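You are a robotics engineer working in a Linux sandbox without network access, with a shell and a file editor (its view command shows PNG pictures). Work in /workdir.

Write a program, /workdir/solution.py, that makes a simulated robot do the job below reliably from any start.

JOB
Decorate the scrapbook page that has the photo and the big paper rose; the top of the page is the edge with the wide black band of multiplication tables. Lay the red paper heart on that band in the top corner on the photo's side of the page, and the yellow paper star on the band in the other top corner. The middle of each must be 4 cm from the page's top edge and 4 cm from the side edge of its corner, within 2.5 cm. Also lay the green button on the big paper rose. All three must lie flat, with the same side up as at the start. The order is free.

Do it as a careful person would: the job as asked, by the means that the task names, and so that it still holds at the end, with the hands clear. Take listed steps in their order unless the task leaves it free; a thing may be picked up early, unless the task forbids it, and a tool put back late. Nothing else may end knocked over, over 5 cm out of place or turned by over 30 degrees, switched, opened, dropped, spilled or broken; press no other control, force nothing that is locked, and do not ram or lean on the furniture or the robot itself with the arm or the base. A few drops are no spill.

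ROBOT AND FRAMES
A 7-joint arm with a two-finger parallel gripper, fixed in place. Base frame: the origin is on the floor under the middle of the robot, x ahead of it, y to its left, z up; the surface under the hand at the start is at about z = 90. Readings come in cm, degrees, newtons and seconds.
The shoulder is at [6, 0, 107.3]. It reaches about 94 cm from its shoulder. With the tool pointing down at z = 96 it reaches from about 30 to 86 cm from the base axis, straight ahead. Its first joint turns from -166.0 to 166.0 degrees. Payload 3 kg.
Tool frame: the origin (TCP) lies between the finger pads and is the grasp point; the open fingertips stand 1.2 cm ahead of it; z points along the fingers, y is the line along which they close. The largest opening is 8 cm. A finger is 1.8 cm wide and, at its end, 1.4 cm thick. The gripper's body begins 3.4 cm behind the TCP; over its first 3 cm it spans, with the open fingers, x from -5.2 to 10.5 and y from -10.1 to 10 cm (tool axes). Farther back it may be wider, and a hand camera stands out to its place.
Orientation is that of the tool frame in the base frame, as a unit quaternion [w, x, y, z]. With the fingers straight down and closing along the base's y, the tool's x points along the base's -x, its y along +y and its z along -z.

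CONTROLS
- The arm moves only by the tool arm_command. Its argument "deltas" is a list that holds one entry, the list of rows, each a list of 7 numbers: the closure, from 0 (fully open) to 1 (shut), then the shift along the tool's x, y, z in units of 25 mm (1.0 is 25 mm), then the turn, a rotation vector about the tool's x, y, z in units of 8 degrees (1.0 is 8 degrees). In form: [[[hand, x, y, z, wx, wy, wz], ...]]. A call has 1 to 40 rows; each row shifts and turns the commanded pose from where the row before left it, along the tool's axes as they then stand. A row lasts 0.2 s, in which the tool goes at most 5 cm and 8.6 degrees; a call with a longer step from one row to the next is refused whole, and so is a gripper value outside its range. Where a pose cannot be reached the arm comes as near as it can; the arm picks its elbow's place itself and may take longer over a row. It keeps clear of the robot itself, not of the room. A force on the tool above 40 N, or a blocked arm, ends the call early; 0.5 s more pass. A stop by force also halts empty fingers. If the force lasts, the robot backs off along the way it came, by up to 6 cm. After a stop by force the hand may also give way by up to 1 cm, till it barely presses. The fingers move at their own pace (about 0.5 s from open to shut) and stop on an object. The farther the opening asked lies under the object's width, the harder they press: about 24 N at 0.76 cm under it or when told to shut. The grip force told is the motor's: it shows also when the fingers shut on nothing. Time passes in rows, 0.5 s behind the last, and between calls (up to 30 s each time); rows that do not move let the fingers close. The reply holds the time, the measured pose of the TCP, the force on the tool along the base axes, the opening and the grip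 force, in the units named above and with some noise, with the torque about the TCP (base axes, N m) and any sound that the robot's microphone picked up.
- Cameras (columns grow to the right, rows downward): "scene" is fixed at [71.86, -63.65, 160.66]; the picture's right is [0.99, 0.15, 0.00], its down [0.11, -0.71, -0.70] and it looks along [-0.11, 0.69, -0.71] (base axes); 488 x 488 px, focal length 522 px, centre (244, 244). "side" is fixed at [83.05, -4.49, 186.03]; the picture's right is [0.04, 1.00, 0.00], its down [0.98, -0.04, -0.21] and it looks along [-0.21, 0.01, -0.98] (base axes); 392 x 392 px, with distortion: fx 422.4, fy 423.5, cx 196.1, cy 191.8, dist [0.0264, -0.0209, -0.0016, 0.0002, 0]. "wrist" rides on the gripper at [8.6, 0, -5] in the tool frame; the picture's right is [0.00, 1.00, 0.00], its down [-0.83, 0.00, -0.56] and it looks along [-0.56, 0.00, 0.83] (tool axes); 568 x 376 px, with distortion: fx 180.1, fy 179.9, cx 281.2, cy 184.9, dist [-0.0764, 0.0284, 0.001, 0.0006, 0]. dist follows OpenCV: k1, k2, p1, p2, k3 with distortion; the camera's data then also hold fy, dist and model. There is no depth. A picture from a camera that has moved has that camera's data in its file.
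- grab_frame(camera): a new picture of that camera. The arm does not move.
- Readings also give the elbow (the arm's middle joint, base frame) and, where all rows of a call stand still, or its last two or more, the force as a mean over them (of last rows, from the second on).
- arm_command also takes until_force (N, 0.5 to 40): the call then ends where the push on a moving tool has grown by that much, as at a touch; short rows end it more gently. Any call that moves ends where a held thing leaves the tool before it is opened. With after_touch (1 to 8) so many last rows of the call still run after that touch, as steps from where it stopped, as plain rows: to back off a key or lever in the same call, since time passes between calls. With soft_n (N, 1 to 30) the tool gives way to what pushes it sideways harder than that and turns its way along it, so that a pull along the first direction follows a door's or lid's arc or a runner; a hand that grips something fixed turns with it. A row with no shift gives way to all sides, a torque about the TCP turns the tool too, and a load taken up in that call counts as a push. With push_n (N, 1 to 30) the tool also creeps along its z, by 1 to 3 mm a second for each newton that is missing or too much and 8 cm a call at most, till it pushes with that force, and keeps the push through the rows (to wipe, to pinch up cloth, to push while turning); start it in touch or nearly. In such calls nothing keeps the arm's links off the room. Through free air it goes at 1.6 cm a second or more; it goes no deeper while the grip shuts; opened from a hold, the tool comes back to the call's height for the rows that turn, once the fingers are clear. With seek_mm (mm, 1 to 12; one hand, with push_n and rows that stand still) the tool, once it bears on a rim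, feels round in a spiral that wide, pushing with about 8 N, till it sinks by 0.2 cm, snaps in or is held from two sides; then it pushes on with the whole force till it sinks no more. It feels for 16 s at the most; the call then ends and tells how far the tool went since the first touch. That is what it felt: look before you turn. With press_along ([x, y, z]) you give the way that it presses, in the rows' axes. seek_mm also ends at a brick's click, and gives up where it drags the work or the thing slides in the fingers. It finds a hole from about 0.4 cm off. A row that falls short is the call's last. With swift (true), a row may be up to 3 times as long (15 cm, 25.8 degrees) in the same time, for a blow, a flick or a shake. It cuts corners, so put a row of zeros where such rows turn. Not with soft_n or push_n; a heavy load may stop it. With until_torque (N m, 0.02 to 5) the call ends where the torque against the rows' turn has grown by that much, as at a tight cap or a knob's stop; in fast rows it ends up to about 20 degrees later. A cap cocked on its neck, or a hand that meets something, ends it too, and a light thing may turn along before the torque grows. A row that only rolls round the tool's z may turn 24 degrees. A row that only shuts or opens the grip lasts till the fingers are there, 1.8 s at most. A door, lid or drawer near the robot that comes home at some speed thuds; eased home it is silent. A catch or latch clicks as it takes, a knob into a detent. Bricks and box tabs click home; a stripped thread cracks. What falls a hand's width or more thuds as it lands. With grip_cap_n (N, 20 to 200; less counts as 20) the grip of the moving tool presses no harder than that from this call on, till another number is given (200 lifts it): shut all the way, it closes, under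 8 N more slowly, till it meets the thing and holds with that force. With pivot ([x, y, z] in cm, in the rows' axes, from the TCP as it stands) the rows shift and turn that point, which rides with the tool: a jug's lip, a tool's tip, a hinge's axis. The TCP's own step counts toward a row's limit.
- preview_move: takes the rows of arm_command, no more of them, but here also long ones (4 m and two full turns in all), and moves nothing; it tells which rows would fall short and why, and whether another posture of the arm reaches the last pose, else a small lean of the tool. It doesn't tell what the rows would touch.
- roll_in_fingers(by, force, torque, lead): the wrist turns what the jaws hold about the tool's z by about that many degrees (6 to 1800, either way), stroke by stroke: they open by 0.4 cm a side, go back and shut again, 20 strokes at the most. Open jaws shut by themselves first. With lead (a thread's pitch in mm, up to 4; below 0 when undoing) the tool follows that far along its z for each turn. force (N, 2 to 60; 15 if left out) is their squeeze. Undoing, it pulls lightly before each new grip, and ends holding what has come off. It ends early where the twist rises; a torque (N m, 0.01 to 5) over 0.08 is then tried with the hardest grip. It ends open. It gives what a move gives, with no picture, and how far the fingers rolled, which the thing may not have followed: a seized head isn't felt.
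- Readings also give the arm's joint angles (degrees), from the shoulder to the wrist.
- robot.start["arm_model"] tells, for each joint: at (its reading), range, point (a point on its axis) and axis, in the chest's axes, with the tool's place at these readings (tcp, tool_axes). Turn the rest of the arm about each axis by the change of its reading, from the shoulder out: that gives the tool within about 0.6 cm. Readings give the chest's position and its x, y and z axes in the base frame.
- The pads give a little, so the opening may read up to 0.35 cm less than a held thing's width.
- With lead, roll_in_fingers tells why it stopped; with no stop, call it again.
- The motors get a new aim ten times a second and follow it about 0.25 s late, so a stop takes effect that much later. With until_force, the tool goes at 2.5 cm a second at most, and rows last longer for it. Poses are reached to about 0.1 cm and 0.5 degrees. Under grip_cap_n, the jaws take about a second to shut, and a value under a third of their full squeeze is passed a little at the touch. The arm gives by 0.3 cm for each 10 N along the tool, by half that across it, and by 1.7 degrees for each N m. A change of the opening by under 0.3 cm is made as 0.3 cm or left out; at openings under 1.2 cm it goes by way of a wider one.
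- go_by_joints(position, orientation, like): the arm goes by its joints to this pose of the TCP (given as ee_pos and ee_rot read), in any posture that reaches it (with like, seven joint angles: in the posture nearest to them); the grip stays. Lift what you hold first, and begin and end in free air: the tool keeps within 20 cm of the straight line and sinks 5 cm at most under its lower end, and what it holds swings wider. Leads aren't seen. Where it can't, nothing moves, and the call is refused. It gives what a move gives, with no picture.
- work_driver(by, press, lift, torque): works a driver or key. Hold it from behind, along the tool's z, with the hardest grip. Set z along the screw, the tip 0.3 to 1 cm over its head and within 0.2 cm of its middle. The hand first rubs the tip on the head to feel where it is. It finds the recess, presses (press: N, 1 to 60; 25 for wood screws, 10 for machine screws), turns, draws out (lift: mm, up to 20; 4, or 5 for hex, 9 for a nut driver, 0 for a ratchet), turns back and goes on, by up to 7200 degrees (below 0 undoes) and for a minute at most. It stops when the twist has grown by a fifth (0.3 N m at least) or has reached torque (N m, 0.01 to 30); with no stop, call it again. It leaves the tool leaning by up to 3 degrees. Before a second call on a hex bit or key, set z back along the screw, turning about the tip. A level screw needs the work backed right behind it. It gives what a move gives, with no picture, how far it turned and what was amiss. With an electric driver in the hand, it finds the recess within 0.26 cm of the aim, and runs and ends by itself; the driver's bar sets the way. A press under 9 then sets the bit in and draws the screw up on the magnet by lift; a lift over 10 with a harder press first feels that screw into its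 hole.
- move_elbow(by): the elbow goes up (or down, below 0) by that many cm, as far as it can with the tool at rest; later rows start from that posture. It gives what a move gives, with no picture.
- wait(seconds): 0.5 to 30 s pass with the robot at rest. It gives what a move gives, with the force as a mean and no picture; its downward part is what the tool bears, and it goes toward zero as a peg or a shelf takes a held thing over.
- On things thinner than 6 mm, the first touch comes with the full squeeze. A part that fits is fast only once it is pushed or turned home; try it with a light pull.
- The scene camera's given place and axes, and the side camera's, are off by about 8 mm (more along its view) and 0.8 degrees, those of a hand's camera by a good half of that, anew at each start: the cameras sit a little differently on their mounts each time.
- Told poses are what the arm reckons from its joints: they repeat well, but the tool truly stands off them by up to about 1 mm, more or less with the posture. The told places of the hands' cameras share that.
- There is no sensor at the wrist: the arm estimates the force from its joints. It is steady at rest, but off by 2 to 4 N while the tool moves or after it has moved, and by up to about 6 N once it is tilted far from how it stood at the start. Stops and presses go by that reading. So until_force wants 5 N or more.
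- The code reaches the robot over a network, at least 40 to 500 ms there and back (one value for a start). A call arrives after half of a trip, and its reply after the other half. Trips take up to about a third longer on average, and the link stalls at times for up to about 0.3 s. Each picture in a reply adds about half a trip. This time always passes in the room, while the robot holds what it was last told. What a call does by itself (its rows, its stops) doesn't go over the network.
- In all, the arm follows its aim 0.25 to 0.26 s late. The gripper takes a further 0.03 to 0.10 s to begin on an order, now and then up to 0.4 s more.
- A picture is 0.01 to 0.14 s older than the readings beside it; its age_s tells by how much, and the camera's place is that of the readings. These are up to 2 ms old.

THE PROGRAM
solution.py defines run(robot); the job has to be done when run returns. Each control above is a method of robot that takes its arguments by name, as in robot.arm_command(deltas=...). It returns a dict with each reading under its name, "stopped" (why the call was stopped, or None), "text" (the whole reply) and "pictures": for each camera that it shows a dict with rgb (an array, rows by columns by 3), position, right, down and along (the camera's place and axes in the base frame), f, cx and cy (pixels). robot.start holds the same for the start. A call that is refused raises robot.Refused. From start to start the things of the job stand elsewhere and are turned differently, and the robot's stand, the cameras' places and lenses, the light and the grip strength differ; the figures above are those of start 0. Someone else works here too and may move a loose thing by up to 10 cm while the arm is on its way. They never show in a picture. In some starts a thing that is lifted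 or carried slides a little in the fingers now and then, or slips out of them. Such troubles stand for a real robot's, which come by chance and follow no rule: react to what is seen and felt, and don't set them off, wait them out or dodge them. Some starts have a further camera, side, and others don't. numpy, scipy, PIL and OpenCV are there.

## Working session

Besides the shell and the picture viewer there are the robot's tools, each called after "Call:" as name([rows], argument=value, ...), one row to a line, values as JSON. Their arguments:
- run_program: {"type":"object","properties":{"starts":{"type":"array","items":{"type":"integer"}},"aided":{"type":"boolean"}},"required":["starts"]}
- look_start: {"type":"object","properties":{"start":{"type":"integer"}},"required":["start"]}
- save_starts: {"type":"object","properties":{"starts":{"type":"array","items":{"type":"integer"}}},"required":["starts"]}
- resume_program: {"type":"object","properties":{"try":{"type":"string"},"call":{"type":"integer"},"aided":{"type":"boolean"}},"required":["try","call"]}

Start 0 reads:
t: 0.0
ee_pos: [40.18, 0.94, 114.58]
ee_rot: [0.0, -0.001, 1.0, 0.0]
ft_force: [0.0, 0.0, 0.0]
torque: [0.0, 0.0, 0.0]
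gripper_width: 8.0
gripper_force: 0.1
joint angles: [0.6, -39.7, 0.8, 144.2, 0.5, 75.6, 1.0]
elbow: [-7.93, 0.0, 136.9]
chest position: [-0.01, 0.0, 107.31]
chest axes: [[1.0, 0.0004, 0.0], [-0.0004, 1.0, 0.0], [0.0, 0.0, 1.0]]
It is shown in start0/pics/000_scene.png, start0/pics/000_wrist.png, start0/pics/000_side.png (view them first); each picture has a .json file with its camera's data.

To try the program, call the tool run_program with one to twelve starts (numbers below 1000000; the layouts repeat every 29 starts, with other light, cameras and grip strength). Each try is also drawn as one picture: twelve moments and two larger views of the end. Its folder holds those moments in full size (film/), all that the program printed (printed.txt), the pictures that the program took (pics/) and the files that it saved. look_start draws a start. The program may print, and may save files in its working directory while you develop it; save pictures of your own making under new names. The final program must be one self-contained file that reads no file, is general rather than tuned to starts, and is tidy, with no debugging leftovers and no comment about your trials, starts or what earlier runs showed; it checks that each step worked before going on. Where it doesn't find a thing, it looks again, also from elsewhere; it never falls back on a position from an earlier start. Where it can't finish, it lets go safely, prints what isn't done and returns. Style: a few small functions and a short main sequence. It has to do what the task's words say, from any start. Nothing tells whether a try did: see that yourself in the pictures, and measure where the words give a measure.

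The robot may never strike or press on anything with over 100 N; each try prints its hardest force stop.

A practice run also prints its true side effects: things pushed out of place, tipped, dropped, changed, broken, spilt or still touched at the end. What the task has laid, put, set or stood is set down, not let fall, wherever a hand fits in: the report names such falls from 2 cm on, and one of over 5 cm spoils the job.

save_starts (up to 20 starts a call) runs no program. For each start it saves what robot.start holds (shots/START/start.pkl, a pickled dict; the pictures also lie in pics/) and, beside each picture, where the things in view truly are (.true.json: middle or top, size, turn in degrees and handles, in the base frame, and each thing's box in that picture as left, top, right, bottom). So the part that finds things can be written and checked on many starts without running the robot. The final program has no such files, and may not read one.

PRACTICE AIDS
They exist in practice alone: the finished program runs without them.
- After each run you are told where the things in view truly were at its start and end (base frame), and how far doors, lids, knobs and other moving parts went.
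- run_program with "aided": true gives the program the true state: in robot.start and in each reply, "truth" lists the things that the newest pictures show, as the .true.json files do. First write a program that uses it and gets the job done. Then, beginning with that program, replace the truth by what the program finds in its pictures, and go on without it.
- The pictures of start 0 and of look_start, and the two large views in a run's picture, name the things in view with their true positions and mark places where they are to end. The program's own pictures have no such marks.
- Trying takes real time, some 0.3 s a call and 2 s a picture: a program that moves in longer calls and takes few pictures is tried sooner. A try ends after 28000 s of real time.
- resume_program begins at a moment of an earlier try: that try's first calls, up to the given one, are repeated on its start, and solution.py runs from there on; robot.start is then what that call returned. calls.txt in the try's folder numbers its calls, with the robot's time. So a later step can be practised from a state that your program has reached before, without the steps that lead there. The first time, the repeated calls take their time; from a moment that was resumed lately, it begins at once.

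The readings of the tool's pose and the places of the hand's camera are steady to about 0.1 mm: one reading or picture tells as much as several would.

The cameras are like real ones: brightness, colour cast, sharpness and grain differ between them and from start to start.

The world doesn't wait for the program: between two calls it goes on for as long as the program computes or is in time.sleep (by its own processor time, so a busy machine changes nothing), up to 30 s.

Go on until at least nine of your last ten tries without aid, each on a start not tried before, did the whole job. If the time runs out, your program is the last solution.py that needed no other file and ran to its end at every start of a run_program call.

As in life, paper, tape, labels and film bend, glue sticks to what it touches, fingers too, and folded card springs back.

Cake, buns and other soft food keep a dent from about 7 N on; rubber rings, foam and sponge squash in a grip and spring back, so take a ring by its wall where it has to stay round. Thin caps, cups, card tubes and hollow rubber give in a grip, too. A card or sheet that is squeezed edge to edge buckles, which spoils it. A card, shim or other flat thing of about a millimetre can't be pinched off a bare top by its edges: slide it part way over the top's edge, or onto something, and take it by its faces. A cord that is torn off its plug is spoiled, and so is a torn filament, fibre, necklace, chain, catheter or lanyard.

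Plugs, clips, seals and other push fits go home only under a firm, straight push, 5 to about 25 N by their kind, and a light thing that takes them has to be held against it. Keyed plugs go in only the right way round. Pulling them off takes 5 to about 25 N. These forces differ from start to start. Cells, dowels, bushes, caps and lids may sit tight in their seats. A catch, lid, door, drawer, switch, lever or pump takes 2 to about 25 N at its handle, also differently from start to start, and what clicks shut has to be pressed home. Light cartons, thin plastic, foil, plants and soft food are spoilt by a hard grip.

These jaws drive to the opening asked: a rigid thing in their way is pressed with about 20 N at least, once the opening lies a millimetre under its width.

```bash
cd /workdir; ls -laR . | head -50; cat start0/pics/*.json
```

```text
.:
total 16
drwxr-xr-x  4 agent agent 4096 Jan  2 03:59 .
drwxr-xr-x 22 root  root  4096 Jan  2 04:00 ..
drwxr-xr-x  2 agent agent 4096 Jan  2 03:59 pics
drwxr-xr-x  3 agent agent 4096 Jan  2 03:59 start0

./pics:
total 8
drwxr-xr-x 2 agent agent 4096 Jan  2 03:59 .
drwxr-xr-x 4 agent agent 4096 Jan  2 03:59 ..

./start0:
total 12
drwxr-xr-x 3 agent agent 4096 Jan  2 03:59 .
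drwxr-xr-x 4 agent agent 4096 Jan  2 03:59 ..
drwxr-xr-x 2 agent agent 4096 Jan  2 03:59 pics

./start0/pics:
total 984
drwxr-xr-x 2 agent agent   4096 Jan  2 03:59 .
drwxr-xr-x 3 agent agent   4096 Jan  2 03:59 ..
-rw-r--r-- 1 agent agent    196 Jan  1  1970 000_scene.json
-rw-r--r-- 1 agent agent 424782 Jan  1  1970 000_scene.png
-rw-r--r-- 1 agent agent    274 Jan  1  1970 000_side.json
-rw-r--r-- 1 agent agent 261153 Jan  1  1970 000_side.png
-rw-r--r-- 1 agent agent    267 Jan  1  1970 000_wrist.json
-rw-r--r-- 1 agent agent 295871 Jan  1  1970 000_wrist.png
{"position": [71.86, -63.65, 160.66], "right": [0.9884, 0.1517, 0.0], "down": [0.1084, -0.7064, -0.6994], "along": [-0.1061, 0.6913, -0.7147], "f": 521.7, "cx": 244.0, "cy": 244.0, "age_s": 0.083}{"position": [83.05, -4.49, 186.03], "right": [0.0392, 0.9992, 0.0], "down": [0.9771, -0.0383, -0.2095], "along": [-0.2093, 0.0082, -0.9778], "f": 422.4, "cx": 196.1, "cy": 191.8, "fy": 423.5, "dist": [0.0264, -0.0209, -0.0016, 0.0002, 0], "model": "radial", "age_s": 0.052}{"position": [31.62, 0.99, 119.66], "right": [0.0, 1.0, -0.0009], "down": [0.8275, 0.0004, 0.5615], "along": [0.5615, -0.0007, -0.8275], "f": 180.1, "cx": 281.2, "cy": 184.9, "fy": 179.9, "dist": [-0.0764, 0.0284, 0.001, 0.0006, 0], "model": "radial", "age_s": 0.029}
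```

View /workdir/start0/pics/000_scene.png

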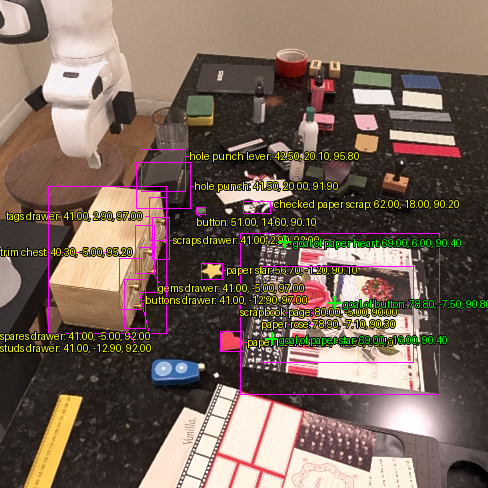

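View /workdir/start0/pics/000_wrist.png

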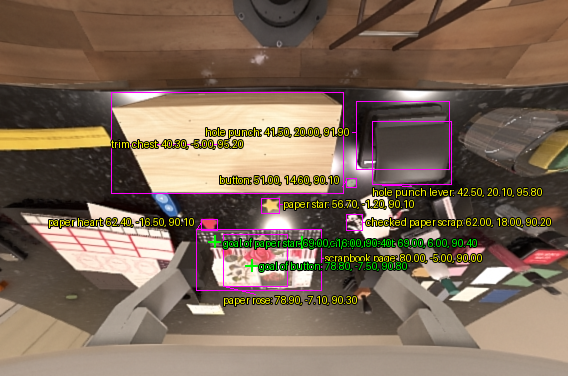

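View /workdir/start0/pics/000_side.png

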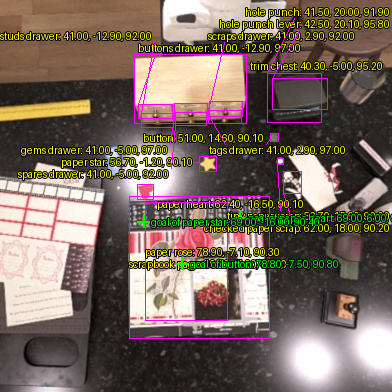

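Call:
save_starts(starts=[0,1,2,3,4,5,6,7,8,9,10,11,12,13,14,15,16,17,18,19])

```text
shots/0: start.pkl, pics/000_scene.true.json, pics/000_wrist.true.json, pics/000_side.true.json
shots/1: start.pkl, pics/000_scene.true.json, pics/000_wrist.true.json, pics/000_side.true.json
shots/2: start.pkl, pics/000_scene.true.json, pics/000_wrist.true.json, pics/000_side.true.json
shots/3: start.pkl, pics/000_scene.true.json, pics/000_wrist.true.json, pics/000_side.true.json
shots/4: start.pkl, pics/000_scene.true.json, pics/000_wrist.true.json, pics/000_side.true.json
shots/5: start.pkl, pics/000_scene.true.json, pics/000_wrist.true.json, pics/000_side.true.json
shots/6: start.pkl, pics/000_scene.true.json, pics/000_wrist.true.json, pics/000_side.true.json
shots/7: start.pkl, pics/000_scene.true.json, pics/000_wrist.true.json, pics/000_side.true.json
shots/8: start.pkl, pics/000_scene.true.json, pics/000_wrist.true.json, pics/000_side.true.json
shots/9: start.pkl, pics/000_scene.true.json, pics/000_wrist.true.json, pics/000_side.true.json
shots/10: start.pkl, pics/000_scene.true.json, pics/000_wrist.true.json, pics/000_side.true.json
shots/11: start.pkl, pics/000_scene.true.json, pics/000_wrist.true.json, pics/000_side.true.json
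shots/12: start.pkl, pics/000_scene.true.json, pics/000_wrist.true.json, pics/000_side.true.json
shots/13: start.pkl, pics/000_scene.true.json, pics/000_wrist.true.json, pics/000_side.true.json
shots/14: start.pkl, pics/000_scene.true.json, pics/000_wrist.true.json, pics/000_side.true.json
shots/15: start.pkl, pics/000_scene.true.json, pics/000_wrist.true.json, pics/000_side.true.json
shots/16: start.pkl, pics/000_scene.true.json, pics/000_wrist.true.json, pics/000_side.true.json
shots/17: start.pkl, pics/000_scene.true.json, pics/000_wrist.true.json, pics/000_side.true.json
shots/18: start.pkl, pics/000_scene.true.json, pics/000_wrist.true.json, pics/000_side.true.json
shots/19: start.pkl, pics/000_scene.true.json, pics/000_wrist.true.json, pics/000_side.true.json
```

```bash
cd /workdir; ls -R shots | head -40; nproc; free -g; python3 -c "import cv2,scipy,numpy,sys;print(cv2.__version__,scipy.__version__,numpy.__version__,sys.version)"; pip list 2>/dev/null
```

```text
shots:
0
1
10
11
12
13
14
15
16
17
18
19
2
3
4
5
6
7
8
9

shots/0:
pics
start.pkl

shots/0/pics:
000_scene.json
000_scene.png
000_scene.true.json
000_side.json
000_side.png
000_side.true.json
000_wrist.json
000_wrist.png
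000_wrist.true.json

shots/1:
pics
start.pkl
2
               total        used        free      shared  buff/cache   available
Mem:               3           0           3           0           0           3
Swap:              0           0           0
4.12.0 1.16.1 2.3.5 3.13.15 (main, Aug  5 2026, 12:25:43) [GCC 15.3.0]
```

```bash
cd /workdir; cat shots/0/pics/000_scene.true.json; echo; python3 -c "
import pickle
d=pickle.load(open('shots/0/start.pkl','rb'))
for k,v in d.items():
    if k=='pictures':
        for c,p in v.items(): print(c,{a:(b if a!='rgb' else b.shape) for a,b in p.items()})
    else: print(k,v)
"
```

```text
{"time_s": 0.0, "things": [{"name": "paper heart", "centre": [62.4, -16.5, 90.1], "size": [3.7, 4.0, 0.3], "yaw": -119.0, "tilt": 0, "foot_top_z": [90.0, 90.3], "box": [220, 331, 243, 351]}, {"name": "scrapbook page", "centre": [80.0, -5.0, 90.0], "size": [30.5, 30.2, 0.1], "yaw": 90.0, "tilt": 0, "foot_top_z": [90.0, 90.1], "box": [240, 233, 439, 394]}, {"name": "paper star", "centre": [56.7, -1.2, 90.1], "size": [4.0, 3.8, 0.3], "yaw": 36.0, "tilt": 0, "foot_top_z": [90.0, 90.3], "box": [201, 263, 222, 279]}, {"name": "button", "centre": [51.0, 14.6, 90.1], "size": [1.9, 1.9, 0.3], "yaw": 147.0, "tilt": 0, "foot_top_z": [90.0, 90.3], "box": [196, 207, 205, 214]}, {"name": "paper rose", "centre": [78.9, -7.1, 90.3], "size": [18.9, 25.8, 0.5], "yaw": 90.0, "tilt": 0, "foot_top_z": [90.1, 90.6], "box": [261, 266, 413, 362]}, {"name": "tags drawer", "centre": [41.0, 2.9, 97.0], "handles": [[47.1, 2.9, 97.0]], "moves": "slides", "axis": [1.0, 0.0, 0.0], "now": 0.0, "shut_open": [0.0, 7.5], "box": [149, 197, 166, 240]}, {"name": "gems drawer", "centre": [41.0, -5.0, 97.0], "handles": [[47.1, -5.0, 97.0]], "moves": "slides", "axis": [1.0, 0.0, 0.0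], "now": 0.0, "shut_open": [0.0, 7.5], "box": [135, 225, 154, 273]}, {"name": "trim chest", "centre": [40.3, -5.0, 95.2], "size": [24.0, 11.0, 10.4], "yaw": 90.0, "tilt": 0, "foot_top_z": [90.0, 100.4], "box": [48, 186, 166, 333]}, {"name": "buttons drawer", "centre": [41.0, -12.9, 97.0], "handles": [[47.1, -12.9, 97.0]], "moves": "slides", "axis": [1.0, 0.0, 0.0], "now": 0.0, "shut_open": [0.0, 7.5], "box": [119, 258, 141, 309]}, {"name": "scraps drawer", "centre": [41.0, 2.9, 92.0], "handles": [[47.1, 2.9, 92.0]], "moves": "slides", "axis": [1.0, 0.0, 0.0], "now": 0.0, "shut_open": [0.0, 7.5], "box": [152, 217, 169, 259]}, {"name": "spares drawer", "centre": [41.0, -5.0, 92.0], "handles": [[47.1, -5.0, 92.0]], "moves": "slides", "axis": [1.0, 0.0, 0.0], "now": 0.0, "shut_open": [0.0, 7.5], "box": [139, 247, 157, 292]}, {"name": "studs drawer", "centre": [41.0, -12.9, 92.0], "handles": [[47.1, -12.9, 92.0]], "moves": "slides", "axis": [1.0, 0.0, 0.0], "now": 0.0, "shut_open": [0.0, 7.5], "box": [124, 279, 145, 328]}, {"name": "hole punch lever", "centre": [42.5, 20.1, 95.8], "handles": [[45.2, 20.3, 97.2]], "moves": "turns", "axis": [-0.09, 1.0, 0.0], "pivot": [38.6, 19.8, 93.4], "now": -0.0, "shut_open": [0.0, 16.0], "box": [141, 149, 185, 191]}, {"name": "hole punch", "centre": [41.5, 20.0, 91.9], "size": [11.5, 10.5, 3.8], "yaw": 95.0, "tilt": 0, "foot_top_z": [90.0, 93.8], "box": [136, 162, 190, 208]}, {"name": "tiny paper scrap", "centre": [56.7, 15.6, 90.0], "size": [1.6, 1.4, 0.0], "yaw": 90.0, "tilt": 0, "foot_top_z": [90.0, 90.0]}, {"name": "checked paper scrap", "centre": [62.0, 18.0, 90.2], "size": [4.1, 5.3, 0.3], "yaw": 90.0, "tilt": 0, "foot_top_z": [90.0, 90.3], "box": [243, 201, 270, 213]}]}
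stopped None
text t: 0.0
ee_pos: [40.18, 0.94, 114.58]
ee_rot: [0.0, -0.001, 1.0, 0.0]
ft_force: [0.0, 0.0, 0.0]
torque: [0.0, 0.0, 0.0]
gripper_width: 8.0
gripper_force: 0.1
joint angles: [0.6, -39.7, 0.8, 144.2, 0.5, 75.6, 1.0]
elbow: [-7.93, 0.0, 136.9]
chest position: [-0.01, 0.0, 107.31]
chest axes: [[1.0, 0.0004, 0.0], [-0.0004, 1.0, 0.0], [0.0, 0.0, 1.0]]
t 0.0
ee_pos [40.18, 0.94, 114.58]
ee_rot [0.0, -0.001, 1.0, 0.0]
ft_force [0.0, 0.0, 0.0]
torque [0.0, 0.0, 0.0]
gripper_width 8.0
gripper_force 0.1
joint angles [0.6, -39.7, 0.8, 144.2, 0.5, 75.6, 1.0]
elbow [-7.93, 0.0, 136.9]
chest position [-0.01, 0.0, 107.31]
chest axes [[1.0, 0.0004, 0.0], [-0.0004, 1.0, 0.0], [0.0, 0.0, 1.0]]
scene {'position': array([ 71.86, -63.65, 160.66]), 'right': array([0.9884, 0.1517, 0.    ]), 'down': array([ 0.1084, -0.7064, -0.6994]), 'along': array([-0.1061,  0.6913, -0.7147]), 'f': 521.7, 'cx': 244.0, 'cy': 244.0, 'age_s': 0.083, 'rgb': (488, 488, 3)}
wrist {'position': array([ 31.62,   0.99, 119.66]), 'right': array([ 0.e+00,  1.e+00, -9.e-04]), 'down': array([8.275e-01, 4.000e-04, 5.615e-01]), 'along': array([ 5.615e-01, -7.000e-04, -8.275e-01]), 'f': 180.1, 'cx': 281.2, 'cy': 184.9, 'fy': 179.9, 'dist': array([-0.0764,  0.0284,  0.001 ,  0.0006,  0.    ]), 'model': 'radial', 'age_s': 0.029, 'rgb': (376, 568, 3)}
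side {'position': array([ 83.05,  -4.49, 186.03]), 'right': array([0.0392, 0.9992, 0.    ]), 'down': array([ 0.9771, -0.0383, -0.2095]), 'along': array([-0.2093,  0.0082, -0.9778]), 'f': 422.4, 'cx': 196.1, 'cy': 191.8, 'fy': 423.5, 'dist': array([ 0.0264, -0.0209, -0.0016,  0.0002,  0.    ]), 'model': 'radial', 'age_s': 0.052, 'rgb': (392, 392, 3)}
arm_model {'at': [0.58, -39.74, 0.76, 144.18, 0.5, 75.56, 0.99], 'range': [[-164.0, 164.0], [-99.0, 99.0], [-164.0, 164.0], [6.0, 174.0], [-164.0, 164.0], [-33.0, 179.0], [-209.0, 119.0]], 'point': [[6.0, 0.0, 0.0], [6.0, 0.0, 0.0], [-14.2, -0.2, 24.3], [-7.86, -0.03, 29.57], [31.38, 0.75, 27.99], [31.38, 0.75, 27.99], [40.18, 0.91, 17.29]], 'axis': [[0.0, 0.0, 1.0], [-0.0101, 0.9999, 0.0], [-0.6393, -0.0065, 0.7689], [-0.0203, 0.9998, -0.0085], [0.9683, 0.0175, -0.2493], [-0.0181, 0.9998, 0.0], [0.0001, 0.0, -1.0]], 'slides': [False, False, False, False, False, False, False], 'tcp': [40.18, 0.91, 7.29], 'tool_axes': [[-1.0, -0.0008, -0.0001], [-0.0008, 1.0, 0.0], [0.0001, 0.0, -1.0]]}
```

View /workdir/shots/0/pics/000_scene.png

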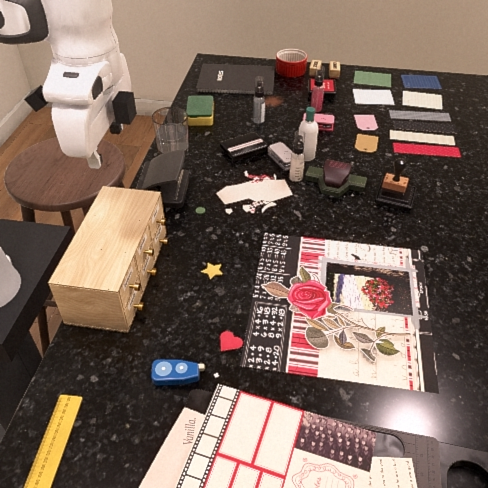

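```bash
cd /workdir; cat > tr.py <<'E'
import json,sys,glob,pickle,os
for s in sorted(int(x) for x in os.listdir('shots')):
    d=pickle.load(open(f'shots/{s}/start.pkl','rb'))
    T={}
    for f in glob.glob(f'shots/{s}/pics/*.true.json'):
        for t in json.load(open(f))['things']: T[t['name']]=t
    print(s,d['ee_pos'],list(d['pictures']),[p['rgb'].shape[:2] for p in d['pictures'].values()])
    for n in ['paper heart','paper star','button','scrapbook page','paper rose','trim chest','hole punch']:
        t=T.get(n)
        if t: print('    ',n,t['centre'],t['size'],t['yaw'],t['foot_top_z'])
    print('     others',[ (n,t['centre']) for n,t in T.items() if n not in ['paper heart','paper star','button','scrapbook page','paper rose','trim chest','hole punch'] and 'drawer' not in n and 'lever' not in n])
E
python3 tr.py
python3 - <<'E'
import cv2,numpy as np
for k in range(2):
    ims=[cv2.resize(cv2.imread(f'shots/{s}/pics/000_scene.png'),(480,480)) for s in range(k*10,k*10+10)]
    ims+= [ims[0]*0]*2
    cv2.imwrite(f'm{k}.png',np.vstack([np.hstack(ims[i*4:i*4+4]) for i in range(3)]))
E
```

```text
0 [40.18, 0.94, 114.58] ['scene', 'wrist', 'side'] [(488, 488), (376, 568), (392, 392)]
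     paper heart [62.4, -16.5, 90.1] [3.7, 4.0, 0.3] -119.0 [90.0, 90.3]
     paper star [56.7, -1.2, 90.1] [4.0, 3.8, 0.3] 36.0 [90.0, 90.3]
     button [51.0, 14.6, 90.1] [1.9, 1.9, 0.3] 147.0 [90.0, 90.3]
     scrapbook page [80.0, -5.0, 90.0] [30.5, 30.2, 0.1] 90.0 [90.0, 90.1]
     paper rose [78.9, -7.1, 90.3] [18.9, 25.8, 0.5] 90.0 [90.1, 90.6]
     trim chest [40.3, -5.0, 95.2] [24.0, 11.0, 10.4] 90.0 [90.0, 100.4]
     hole punch [41.5, 20.0, 91.9] [11.5, 10.5, 3.8] 95.0 [90.0, 93.8]
     others [('tiny paper scrap', [56.7, 15.6, 90.0]), ('checked paper scrap', [62.0, 18.0, 90.2])]
1 [35.67, 37.5, 108.5] ['scene', 'wrist', 'side'] [(488, 488), (376, 568), (392, 392)]
     paper heart [45.2, 15.7, 90.1] [3.7, 4.0, 0.3] -81.0 [90.0, 90.3]
     paper star [36.5, 42.6, 90.1] [4.0, 3.8, 0.3] -67.0 [90.0, 90.3]
     button [38.0, 65.0, 90.1] [1.9, 1.9, 0.3] 138.0 [90.0, 90.3]
     scrapbook page [56.6, 56.6, 90.0] [30.5, 30.2, 0.1] 135.0 [90.0, 90.1]
     paper rose [57.3, 54.3, 90.3] [18.9, 25.8, 0.5] 135.0 [90.1, 90.6]
     trim chest [28.5, 28.5, 95.2] [24.0, 11.0, 10.4] 135.0 [90.0, 100.4]
     others [('tape runner', [52.4, 26.6, 90.8]), ('tiny paper scrap', [25.6, 54.7, 90.0]), ('checked paper scrap', [27.6, 60.1, 90.2])]
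2 [33.66, 18.69, 119.02] ['scene', 'wrist', 'side'] [(488, 488), (376, 568), (392, 392)]
     paper heart [61.7, -14.2, 90.1] [3.7, 4.0, 0.3] 176.0 [90.0, 90.3]
     paper star [60.0, 7.1, 90.1] [4.0, 3.8, 0.3] -160.0 [90.0, 90.3]
     button [57.3, -15.0, 90.1] [1.9, 1.9, 0.3] 16.0 [90.0, 90.3]
     scrapbook page [80.0, -5.0, 90.0] [30.5, 30.2, 0.1] 90.0 [90.0, 90.1]
     paper rose [78.9, -7.2, 90.3] [18.9, 25.8, 0.5] 90.0 [90.1, 90.6]
     trim chest [40.3, -5.0, 95.2] [24.0, 11.0, 10.4] 90.0 [90.0, 100.4]
     hole punch [41.5, 20.0, 91.9] [11.5, 10.5, 3.8] 95.0 [90.0, 93.8]
     others [('water glass', [40.0, 35.0, 94.6]), ('tiny paper scrap', [56.7, 15.6, 90.0]), ('large paper scrap', [61.2, 22.8, 90.2])]
3 [40.14, 19.87, 112.0] ['scene', 'wrist', 'side'] [(488, 488), (376, 568), (392, 392)]
     paper heart [40.5, 33.1, 90.1] [3.7, 4.0, 0.3] -4.0 [90.0, 90.3]
     paper star [38.2, 46.1, 90.1] [4.0, 3.8, 0.3] 146.0 [90.0, 90.3]
     button [34.9, 43.3, 90.1] [1.9, 1.9, 0.3] 54.0 [90.0, 90.3]
     scrapbook page [56.6, 56.6, 90.0] [30.5, 30.2, 0.1] 135.0 [90.0, 90.1]
     paper rose [57.3, 54.3, 90.3] [18.9, 25.8, 0.5] 135.0 [90.1, 90.6]
     trim chest [28.5, 28.5, 95.2] [24.0, 11.0, 10.4] 135.0 [90.0, 100.4]
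     others [('tape runner', [52.4, 26.6, 90.8]), ('script paper', [65.3, 20.9, 92.3]), ('ruler', [58.0, 1.4, 90.1]), ('label sheet', [76.8, 24.1, 92.5]), ('tiny paper scrap', [25.6, 54.7, 90.0])]
4 [41.73, 4.94, 118.83] ['scene', 'wrist', 'side'] [(488, 488), (376, 568), (392, 392)]
     paper heart [44.2, 41.7, 90.1] [3.7, 4.0, 0.3] 176.0 [90.0, 90.3]
     paper star [45.5, 33.4, 90.1] [4.0, 3.8, 0.3] -160.0 [90.0, 90.3]
     button [47.1, 71.4, 90.1] [1.9, 1.9, 0.3] 100.0 [90.0, 90.3]
     scrapbook page [60.1, 60.1, 90.0] [30.5, 30.2, 0.1] 135.0 [90.0, 90.1]
     paper rose [60.9, 57.8, 90.3] [18.9, 25.8, 0.5] 135.0 [90.1, 90.6]
     trim chest [32.0, 32.0, 95.2] [24.0, 11.0, 10.4] 135.0 [90.0, 100.4]
     others [('ruler', [61.5, 4.9, 90.1]), ('tape runner', [56.0, 30.2, 90.8]), ('script paper', [68.8, 24.4, 92.3]), ('art brush', [79.4, -12.2, 102.6])]
5 [41.74, 15.41, 116.17] ['scene', 'wrist', 'side'] [(488, 488), (376, 568), (392, 392)]
     paper heart [61.6, 37.5, 90.1] [3.7, 4.0, 0.3] -156.0 [90.0, 90.3]
     paper star [39.6, 42.2, 90.1] [4.0, 3.8, 0.3] -59.0 [90.0, 90.3]
     button [24.4, 44.1, 90.1] [1.9, 1.9, 0.3] -161.0 [90.0, 90.3]
     scrapbook page [56.6, 56.6, 90.0] [30.5, 30.2, 0.1] 135.0 [90.0, 90.1]
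     paper rose [57.3, 54.3, 90.3] [18.9, 25.8, 0.5] 135.0 [90.1, 90.6]
     trim chest [28.5, 28.5, 95.2] [24.0, 11.0, 10.4] 135.0 [90.0, 100.4]
     others [('tape runner', [52.4, 26.6, 90.8]), ('ruler', [58.0, 1.4, 90.1]), ('script paper', [65.3, 20.9, 92.3]), ('label sheet', [76.8, 24.1, 92.5])]
6 [31.89, 38.88, 112.51] ['scene', 'wrist', 'side'] [(488, 488), (376, 568), (392, 392)]
     paper heart [37.6, 15.6, 90.1] [3.7, 4.0, 0.3] 130.0 [90.0, 90.3]
     paper star [37.2, 49.3, 90.1] [4.0, 3.8, 0.3] 85.0 [90.0, 90.3]
     button [45.9, 36.4, 90.1] [1.9, 1.9, 0.3] 102.0 [90.0, 90.3]
     scrapbook page [56.6, 56.6, 90.0] [30.5, 30.2, 0.1] 135.0 [90.0, 90.1]
     paper rose [57.3, 54.3, 90.3] [18.9, 25.8, 0.5] 135.0 [90.1, 90.6]
     trim chest [28.5, 28.5, 95.2] [24.0, 11.0, 10.4] 135.0 [90.0, 100.4]
     hole punch [11.7, 47.0, 91.9] [11.5, 10.5, 3.8] 140.0 [90.0, 93.8]
     others [('tiny paper scrap', [25.6, 54.7, 90.0]), ('checked paper scrap', [27.6, 60.1, 90.2])]
7 [36.96, 6.89, 109.79] ['scene', 'wrist', 'side'] [(488, 488), (376, 568), (392, 392)]
     paper heart [39.0, 19.3, 90.1] [3.7, 4.0, 0.3] -17.0 [90.0, 90.3]
     paper star [44.5, 50.0, 90.1] [4.0, 3.8, 0.3] 168.0 [90.0, 90.3]
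     button [33.2, 48.4, 90.1] [1.9, 1.9, 0.3] -175.0 [90.0, 90.3]
     scrapbook page [56.6, 63.6, 90.0] [30.5, 30.2, 0.1] 135.0 [90.0, 90.1]
     paper rose [57.3, 61.3, 90.3] [18.9, 25.8, 0.5] 135.0 [90.1, 90.6]
     trim chest [28.5, 35.6, 95.2] [24.0, 11.0, 10.4] 135.0 [90.0, 100.4]
     others [('ruler', [58.0, 8.5, 90.1]), ('tape runner', [52.4, 33.7, 90.8]), ('script paper', [65.3, 27.9, 92.3])]
8 [30.61, 21.68, 112.52] ['scene', 'wrist', 'side'] [(488, 488), (376, 568), (392, 392)]
     paper heart [29.8, 45.2, 90.1] [3.7, 4.0, 0.3] 141.0 [90.0, 90.3]
     paper star [40.0, 34.2, 90.1] [4.0, 3.8, 0.3] 164.0 [90.0, 90.3]
     button [38.2, 43.1, 90.1] [1.9, 1.9, 0.3] 167.0 [90.0, 90.3]
     scrapbook page [56.6, 56.6, 90.0] [30.5, 30.2, 0.1] 135.0 [90.0, 90.1]
     paper rose [57.3, 54.3, 90.3] [18.9, 25.8, 0.5] 135.0 [90.1, 90.6]
     trim chest [28.5, 28.5, 95.2] [24.0, 11.0, 10.4] 135.0 [90.0, 100.4]
     hole punch [11.7, 47.0, 91.9] [11.5, 10.5, 3.8] 140.0 [90.0, 93.8]
     others [('tape runner', [52.4, 26.6, 90.8]), ('script paper', [65.3, 20.9, 92.3])]
9 [4.64, 45.41, 114.61] ['scene', 'wrist', 'side'] [(488, 488), (376, 568), (392, 392)]
     paper heart [40.8, 17.5, 90.1] [3.7, 4.0, 0.3] 141.0 [90.0, 90.3]
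     paper star [40.0, 43.8, 90.1] [4.0, 3.8, 0.3] 41.0 [90.0, 90.3]
     button [47.2, 39.5, 90.1] [1.9, 1.9, 0.3] 99.0 [90.0, 90.3]
     scrapbook page [60.1, 60.1, 90.0] [30.5, 30.2, 0.1] 135.0 [90.0, 90.1]
     paper rose [60.9, 57.8, 90.3] [18.9, 25.8, 0.5] 135.0 [90.1, 90.6]
     trim chest [32.0, 32.0, 95.2] [24.0, 11.0, 10.4] 135.0 [90.0, 100.4]
     hole punch [15.2, 50.6, 91.9] [11.5, 10.5, 3.8] 140.0 [90.0, 93.8]
     others [('water glass', [3.5, 60.1, 94.6]), ('tiny paper scrap', [29.1, 58.2, 90.0]), ('lid of the black ink pad', [13.2, 73.6, 91.3]), ('sponge', [-5.7, 73.5, 91.6])]
10 [29.48, 47.61, 111.89] ['scene', 'wrist', 'side'] [(488, 488), (376, 568), (392, 392)]
     paper heart [41.5, 35.2, 90.1] [3.7, 4.0, 0.3] -60.0 [90.0, 90.3]
     paper star [23.8, 43.4, 90.1] [4.0, 3.8, 0.3] 153.0 [90.0, 90.3]
     button [31.0, 39.7, 90.1] [1.9, 1.9, 0.3] 110.0 [90.0, 90.3]
     scrapbook page [53.0, 53.0, 90.0] [30.5, 30.2, 0.1] 135.0 [90.0, 90.1]
     paper rose [53.8, 50.7, 90.3] [18.9, 25.8, 0.5] 135.0 [90.1, 90.6]
     trim chest [25.0, 25.0, 95.2] [24.0, 11.0, 10.4] 135.0 [90.0, 100.4]
     others [('tiny paper scrap', [22.0, 51.1, 90.0]), ('checked paper scrap', [24.1, 56.5, 90.2]), ('curved paper scrap', [26.0, 58.5, 90.2]), ('clear cap', [21.6, 69.4, 100.2]), ('pearl mist pump', [21.6, 69.4, 100.3]), ('large paper scrap', [20.1, 59.4, 90.2])]
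11 [16.56, 48.22, 118.53] ['scene', 'wrist', 'side'] [(488, 488), (376, 568), (392, 392)]
     paper heart [43.3, 19.3, 90.1] [3.7, 4.0, 0.3] 145.0 [90.0, 90.3]
     paper star [30.3, 62.1, 90.1] [4.0, 3.8, 0.3] 119.0 [90.0, 90.3]
     button [18.4, 47.7, 90.1] [1.9, 1.9, 0.3] 78.0 [90.0, 90.3]
     scrapbook page [56.6, 63.6, 90.0] [30.5, 30.2, 0.1] 135.0 [90.0, 90.1]
     paper rose [57.3, 61.3, 90.3] [18.9, 25.8, 0.5] 135.0 [90.1, 90.6]
     trim chest [28.5, 35.6, 95.2] [24.0, 11.0, 10.4] 135.0 [90.0, 100.4]
     hole punch [11.7, 54.1, 91.9] [11.5, 10.5, 3.8] 140.0 [90.0, 93.8]
     others [('tiny paper scrap', [25.6, 61.7, 90.0]), ('water glass', [0.0, 63.6, 94.6]), ('checked paper scrap', [27.6, 67.2, 90.2])]
12 [36.09, 33.42, 113.92] ['scene', 'wrist', 'side'] [(488, 488), (376, 568), (392, 392)]
     paper heart [45.3, 48.8, 90.1] [3.7, 4.0, 0.3] 165.0 [90.0, 90.3]
     paper star [33.4, 54.1, 90.1] [4.0, 3.8, 0.3] 88.0 [90.0, 90.3]
     button [35.6, 62.4, 90.1] [1.9, 1.9, 0.3] -57.0 [90.0, 90.3]
     scrapbook page [60.1, 60.1, 90.0] [30.5, 30.2, 0.1] 135.0 [90.0, 90.1]
     paper rose [60.9, 57.8, 90.3] [18.9, 25.8, 0.5] 135.0 [90.1, 90.6]
     trim chest [32.0, 32.0, 95.2] [24.0, 11.0, 10.4] 135.0 [90.0, 100.4]
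     hole punch [15.2, 50.6, 91.9] [11.5, 10.5, 3.8] 140.0 [90.0, 93.8]
     others [('tape runner', [56.0, 30.2, 90.8]), ('tiny paper scrap', [29.1, 58.2, 90.0])]
13 [39.54, -13.93, 114.88] ['scene', 'wrist', 'side'] [(488, 488), (376, 568), (392, 392)]
     paper heart [52.7, -3.0, 90.1] [3.7, 4.0, 0.3] -68.0 [90.0, 90.3]
     paper star [47.7, -24.2, 90.1] [4.0, 3.8, 0.3] -121.0 [90.0, 90.3]
     button [57.9, -10.5, 90.1] [1.9, 1.9, 0.3] 53.0 [90.0, 90.3]
     scrapbook page [80.0, -5.0, 90.0] [30.5, 30.2, 0.1] 90.0 [90.0, 90.1]
     paper rose [78.9, -7.2, 90.3] [18.9, 25.8, 0.5] 90.0 [90.1, 90.6]
     trim chest [40.3, -5.0, 95.2] [24.0, 11.0, 10.4] 90.0 [90.0, 100.4]
     others [('tape runner', [55.9, -23.2, 90.8]), ('script paper', [60.9, -36.4, 92.3]), ('ruler', [42.0, -45.0, 90.1])]
14 [40.81, -10.1, 109.05] ['scene', 'wrist', 'side'] [(488, 488), (376, 568), (392, 392)]
     paper heart [37.0, -34.4, 90.1] [3.7, 4.0, 0.3] 52.0 [90.0, 90.3]
     paper star [24.8, -45.2, 90.1] [4.0, 3.8, 0.3] -165.0 [90.0, 90.3]
     button [41.6, -34.6, 90.1] [1.9, 1.9, 0.3] 134.0 [90.0, 90.3]
     scrapbook page [49.5, -56.6, 90.0] [30.5, 30.2, 0.1] 45.0 [90.0, 90.1]
     paper rose [47.2, -57.3, 90.3] [18.9, 25.8, 0.5] 45.0 [90.1, 90.6]
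     hole punch [40.0, -11.7, 91.9] [11.5, 10.5, 3.8] 50.0 [90.0, 93.8]
     others [('water glass', [49.5, 0.0, 94.6]), ('tiny paper scrap', [47.6, -25.6, 90.0]), ('large paper scrap', [55.8, -23.6, 90.2]), ('checked paper scrap', [53.0, -27.6, 90.2]), ('lid of the black ink pad', [63.0, -9.6, 91.3]), ('red checked paper scrap', [59.8, -20.1, 90.2]), ('black ink pad', [63.0, -9.6, 90.9])]
15 [41.48, 18.17, 111.89] ['scene', 'wrist', 'side'] [(488, 488), (376, 568), (392, 392)]
     paper heart [49.0, 18.4, 90.1] [3.7, 4.0, 0.3] -40.0 [90.0, 90.3]
     paper star [38.5, 43.3, 90.1] [4.0, 3.8, 0.3] -102.0 [90.0, 90.3]
     button [30.2, 63.0, 90.1] [1.9, 1.9, 0.3] 11.0 [90.0, 90.3]
     scrapbook page [49.5, 56.6, 90.0] [30.5, 30.2, 0.1] 135.0 [90.0, 90.1]
     paper rose [50.3, 54.3, 90.3] [18.9, 25.8, 0.5] 135.0 [90.1, 90.6]
     trim chest [21.4, 28.5, 95.2] [24.0, 11.0, 10.4] 135.0 [90.0, 100.4]
     others [('tape runner', [45.4, 26.6, 90.8]), ('script paper', [58.2, 20.9, 92.3]), ('ruler', [50.9, 1.4, 90.1]), ('label sheet', [69.7, 24.1, 92.5])]
16 [38.52, 24.87, 113.2] ['scene', 'wrist', 'side'] [(488, 488), (376, 568), (392, 392)]
     paper heart [55.3, -27.8, 90.1] [3.7, 4.0, 0.3] -150.0 [90.0, 90.3]
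     paper star [55.1, -2.2, 90.1] [4.0, 3.8, 0.3] -149.0 [90.0, 90.3]
     button [65.7, 8.8, 90.1] [1.9, 1.9, 0.3] -59.0 [90.0, 90.3]
     scrapbook page [85.0, 0.0, 90.0] [30.5, 30.2, 0.1] 90.0 [90.0, 90.1]
     paper rose [83.9, -2.1, 90.3] [18.9, 25.8, 0.5] 90.0 [90.1, 90.6]
     trim chest [45.3, 0.0, 95.2] [24.0, 11.0, 10.4] 90.0 [90.0, 100.4]
     hole punch [46.5, 25.0, 91.9] [11.5, 10.5, 3.8] 95.0 [90.0, 93.8]
     others [('water glass', [45.0, 40.0, 94.6]), ('tiny paper scrap', [61.7, 20.6, 90.0]), ('large paper scrap', [66.2, 27.8, 90.2]), ('checked paper scrap', [67.0, 23.0, 90.2])]
17 [11.04, 50.49, 116.99] ['scene', 'wrist', 'side'] [(488, 488), (376, 568), (392, 392)]
     paper heart [44.7, 22.8, 90.1] [3.7, 4.0, 0.3] 71.0 [90.0, 90.3]
     paper star [40.9, 32.9, 90.1] [4.0, 3.8, 0.3] -77.0 [90.0, 90.3]
     button [32.1, 71.3, 90.1] [1.9, 1.9, 0.3] 173.0 [90.0, 90.3]
     scrapbook page [53.0, 60.1, 90.0] [30.5, 30.2, 0.1] 135.0 [90.0, 90.1]
     paper rose [53.8, 57.8, 90.3] [18.9, 25.8, 0.5] 135.0 [90.1, 90.6]
     trim chest [25.0, 32.0, 95.2] [24.0, 11.0, 10.4] 135.0 [90.0, 100.4]
     hole punch [8.1, 50.6, 91.9] [11.5, 10.5, 3.8] 140.0 [90.0, 93.8]
     others [('water glass', [-3.5, 60.1, 94.6]), ('tiny paper scrap', [22.0, 58.2, 90.0]), ('large paper scrap', [20.1, 66.4, 90.2]), ('checked paper scrap', [24.1, 63.6, 90.2]), ('clear cap', [21.6, 76.5, 100.2])]
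18 [17.14, 46.01, 118.94] ['scene', 'wrist', 'side'] [(488, 488), (376, 568), (392, 392)]
     paper heart [42.9, 35.4, 90.1] [3.7, 4.0, 0.3] -176.0 [90.0, 90.3]
     paper star [23.8, 39.4, 90.1] [4.0, 3.8, 0.3] -54.0 [90.0, 90.3]
     button [30.0, 59.7, 90.1] [1.9, 1.9, 0.3] -17.0 [90.0, 90.3]
     scrapbook page [53.0, 53.0, 90.0] [30.5, 30.2, 0.1] 135.0 [90.0, 90.1]
     paper rose [53.8, 50.7, 90.3] [18.9, 25.8, 0.5] 135.0 [90.1, 90.6]
     hole punch [8.1, 43.5, 91.9] [11.5, 10.5, 3.8] 140.0 [90.0, 93.8]
     others [('tiny paper scrap', [22.0, 51.1, 90.0]), ('clear cap', [21.6, 69.4, 100.2]), ('pearl mist pump', [21.6, 69.4, 100.3]), ('checked paper scrap', [24.1, 56.5, 90.2]), ('large paper scrap', [20.1, 59.4, 90.2]), ('curved paper scrap', [26.0, 58.5, 90.2])]
19 [38.75, -2.69, 117.29] ['scene', 'wrist', 'side'] [(488, 488), (376, 568), (392, 392)]
     paper heart [52.9, -12.0, 90.1] [3.7, 4.0, 0.3] -153.0 [90.0, 90.3]
     paper star [56.8, 7.7, 90.1] [4.0, 3.8, 0.3] 89.0 [90.0, 90.3]
     button [33.8, 10.5, 90.1] [1.9, 1.9, 0.3] 132.0 [90.0, 90.3]
     scrapbook page [75.0, -5.0, 90.0] [30.5, 30.2, 0.1] 90.0 [90.0, 90.1]
     paper rose [73.9, -7.1, 90.3] [18.9, 25.8, 0.5] 90.0 [90.1, 90.6]
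     trim chest [35.4, -5.0, 95.2] [24.0, 11.0, 10.4] 90.0 [90.0, 100.4]
     hole punch [36.5, 20.0, 91.9] [11.5, 10.5, 3.8] 95.0 [90.0, 93.8]
     others [('tiny paper scrap', [51.7, 15.6, 90.0]), ('tape runner', [50.9, -23.2, 90.8])]
```

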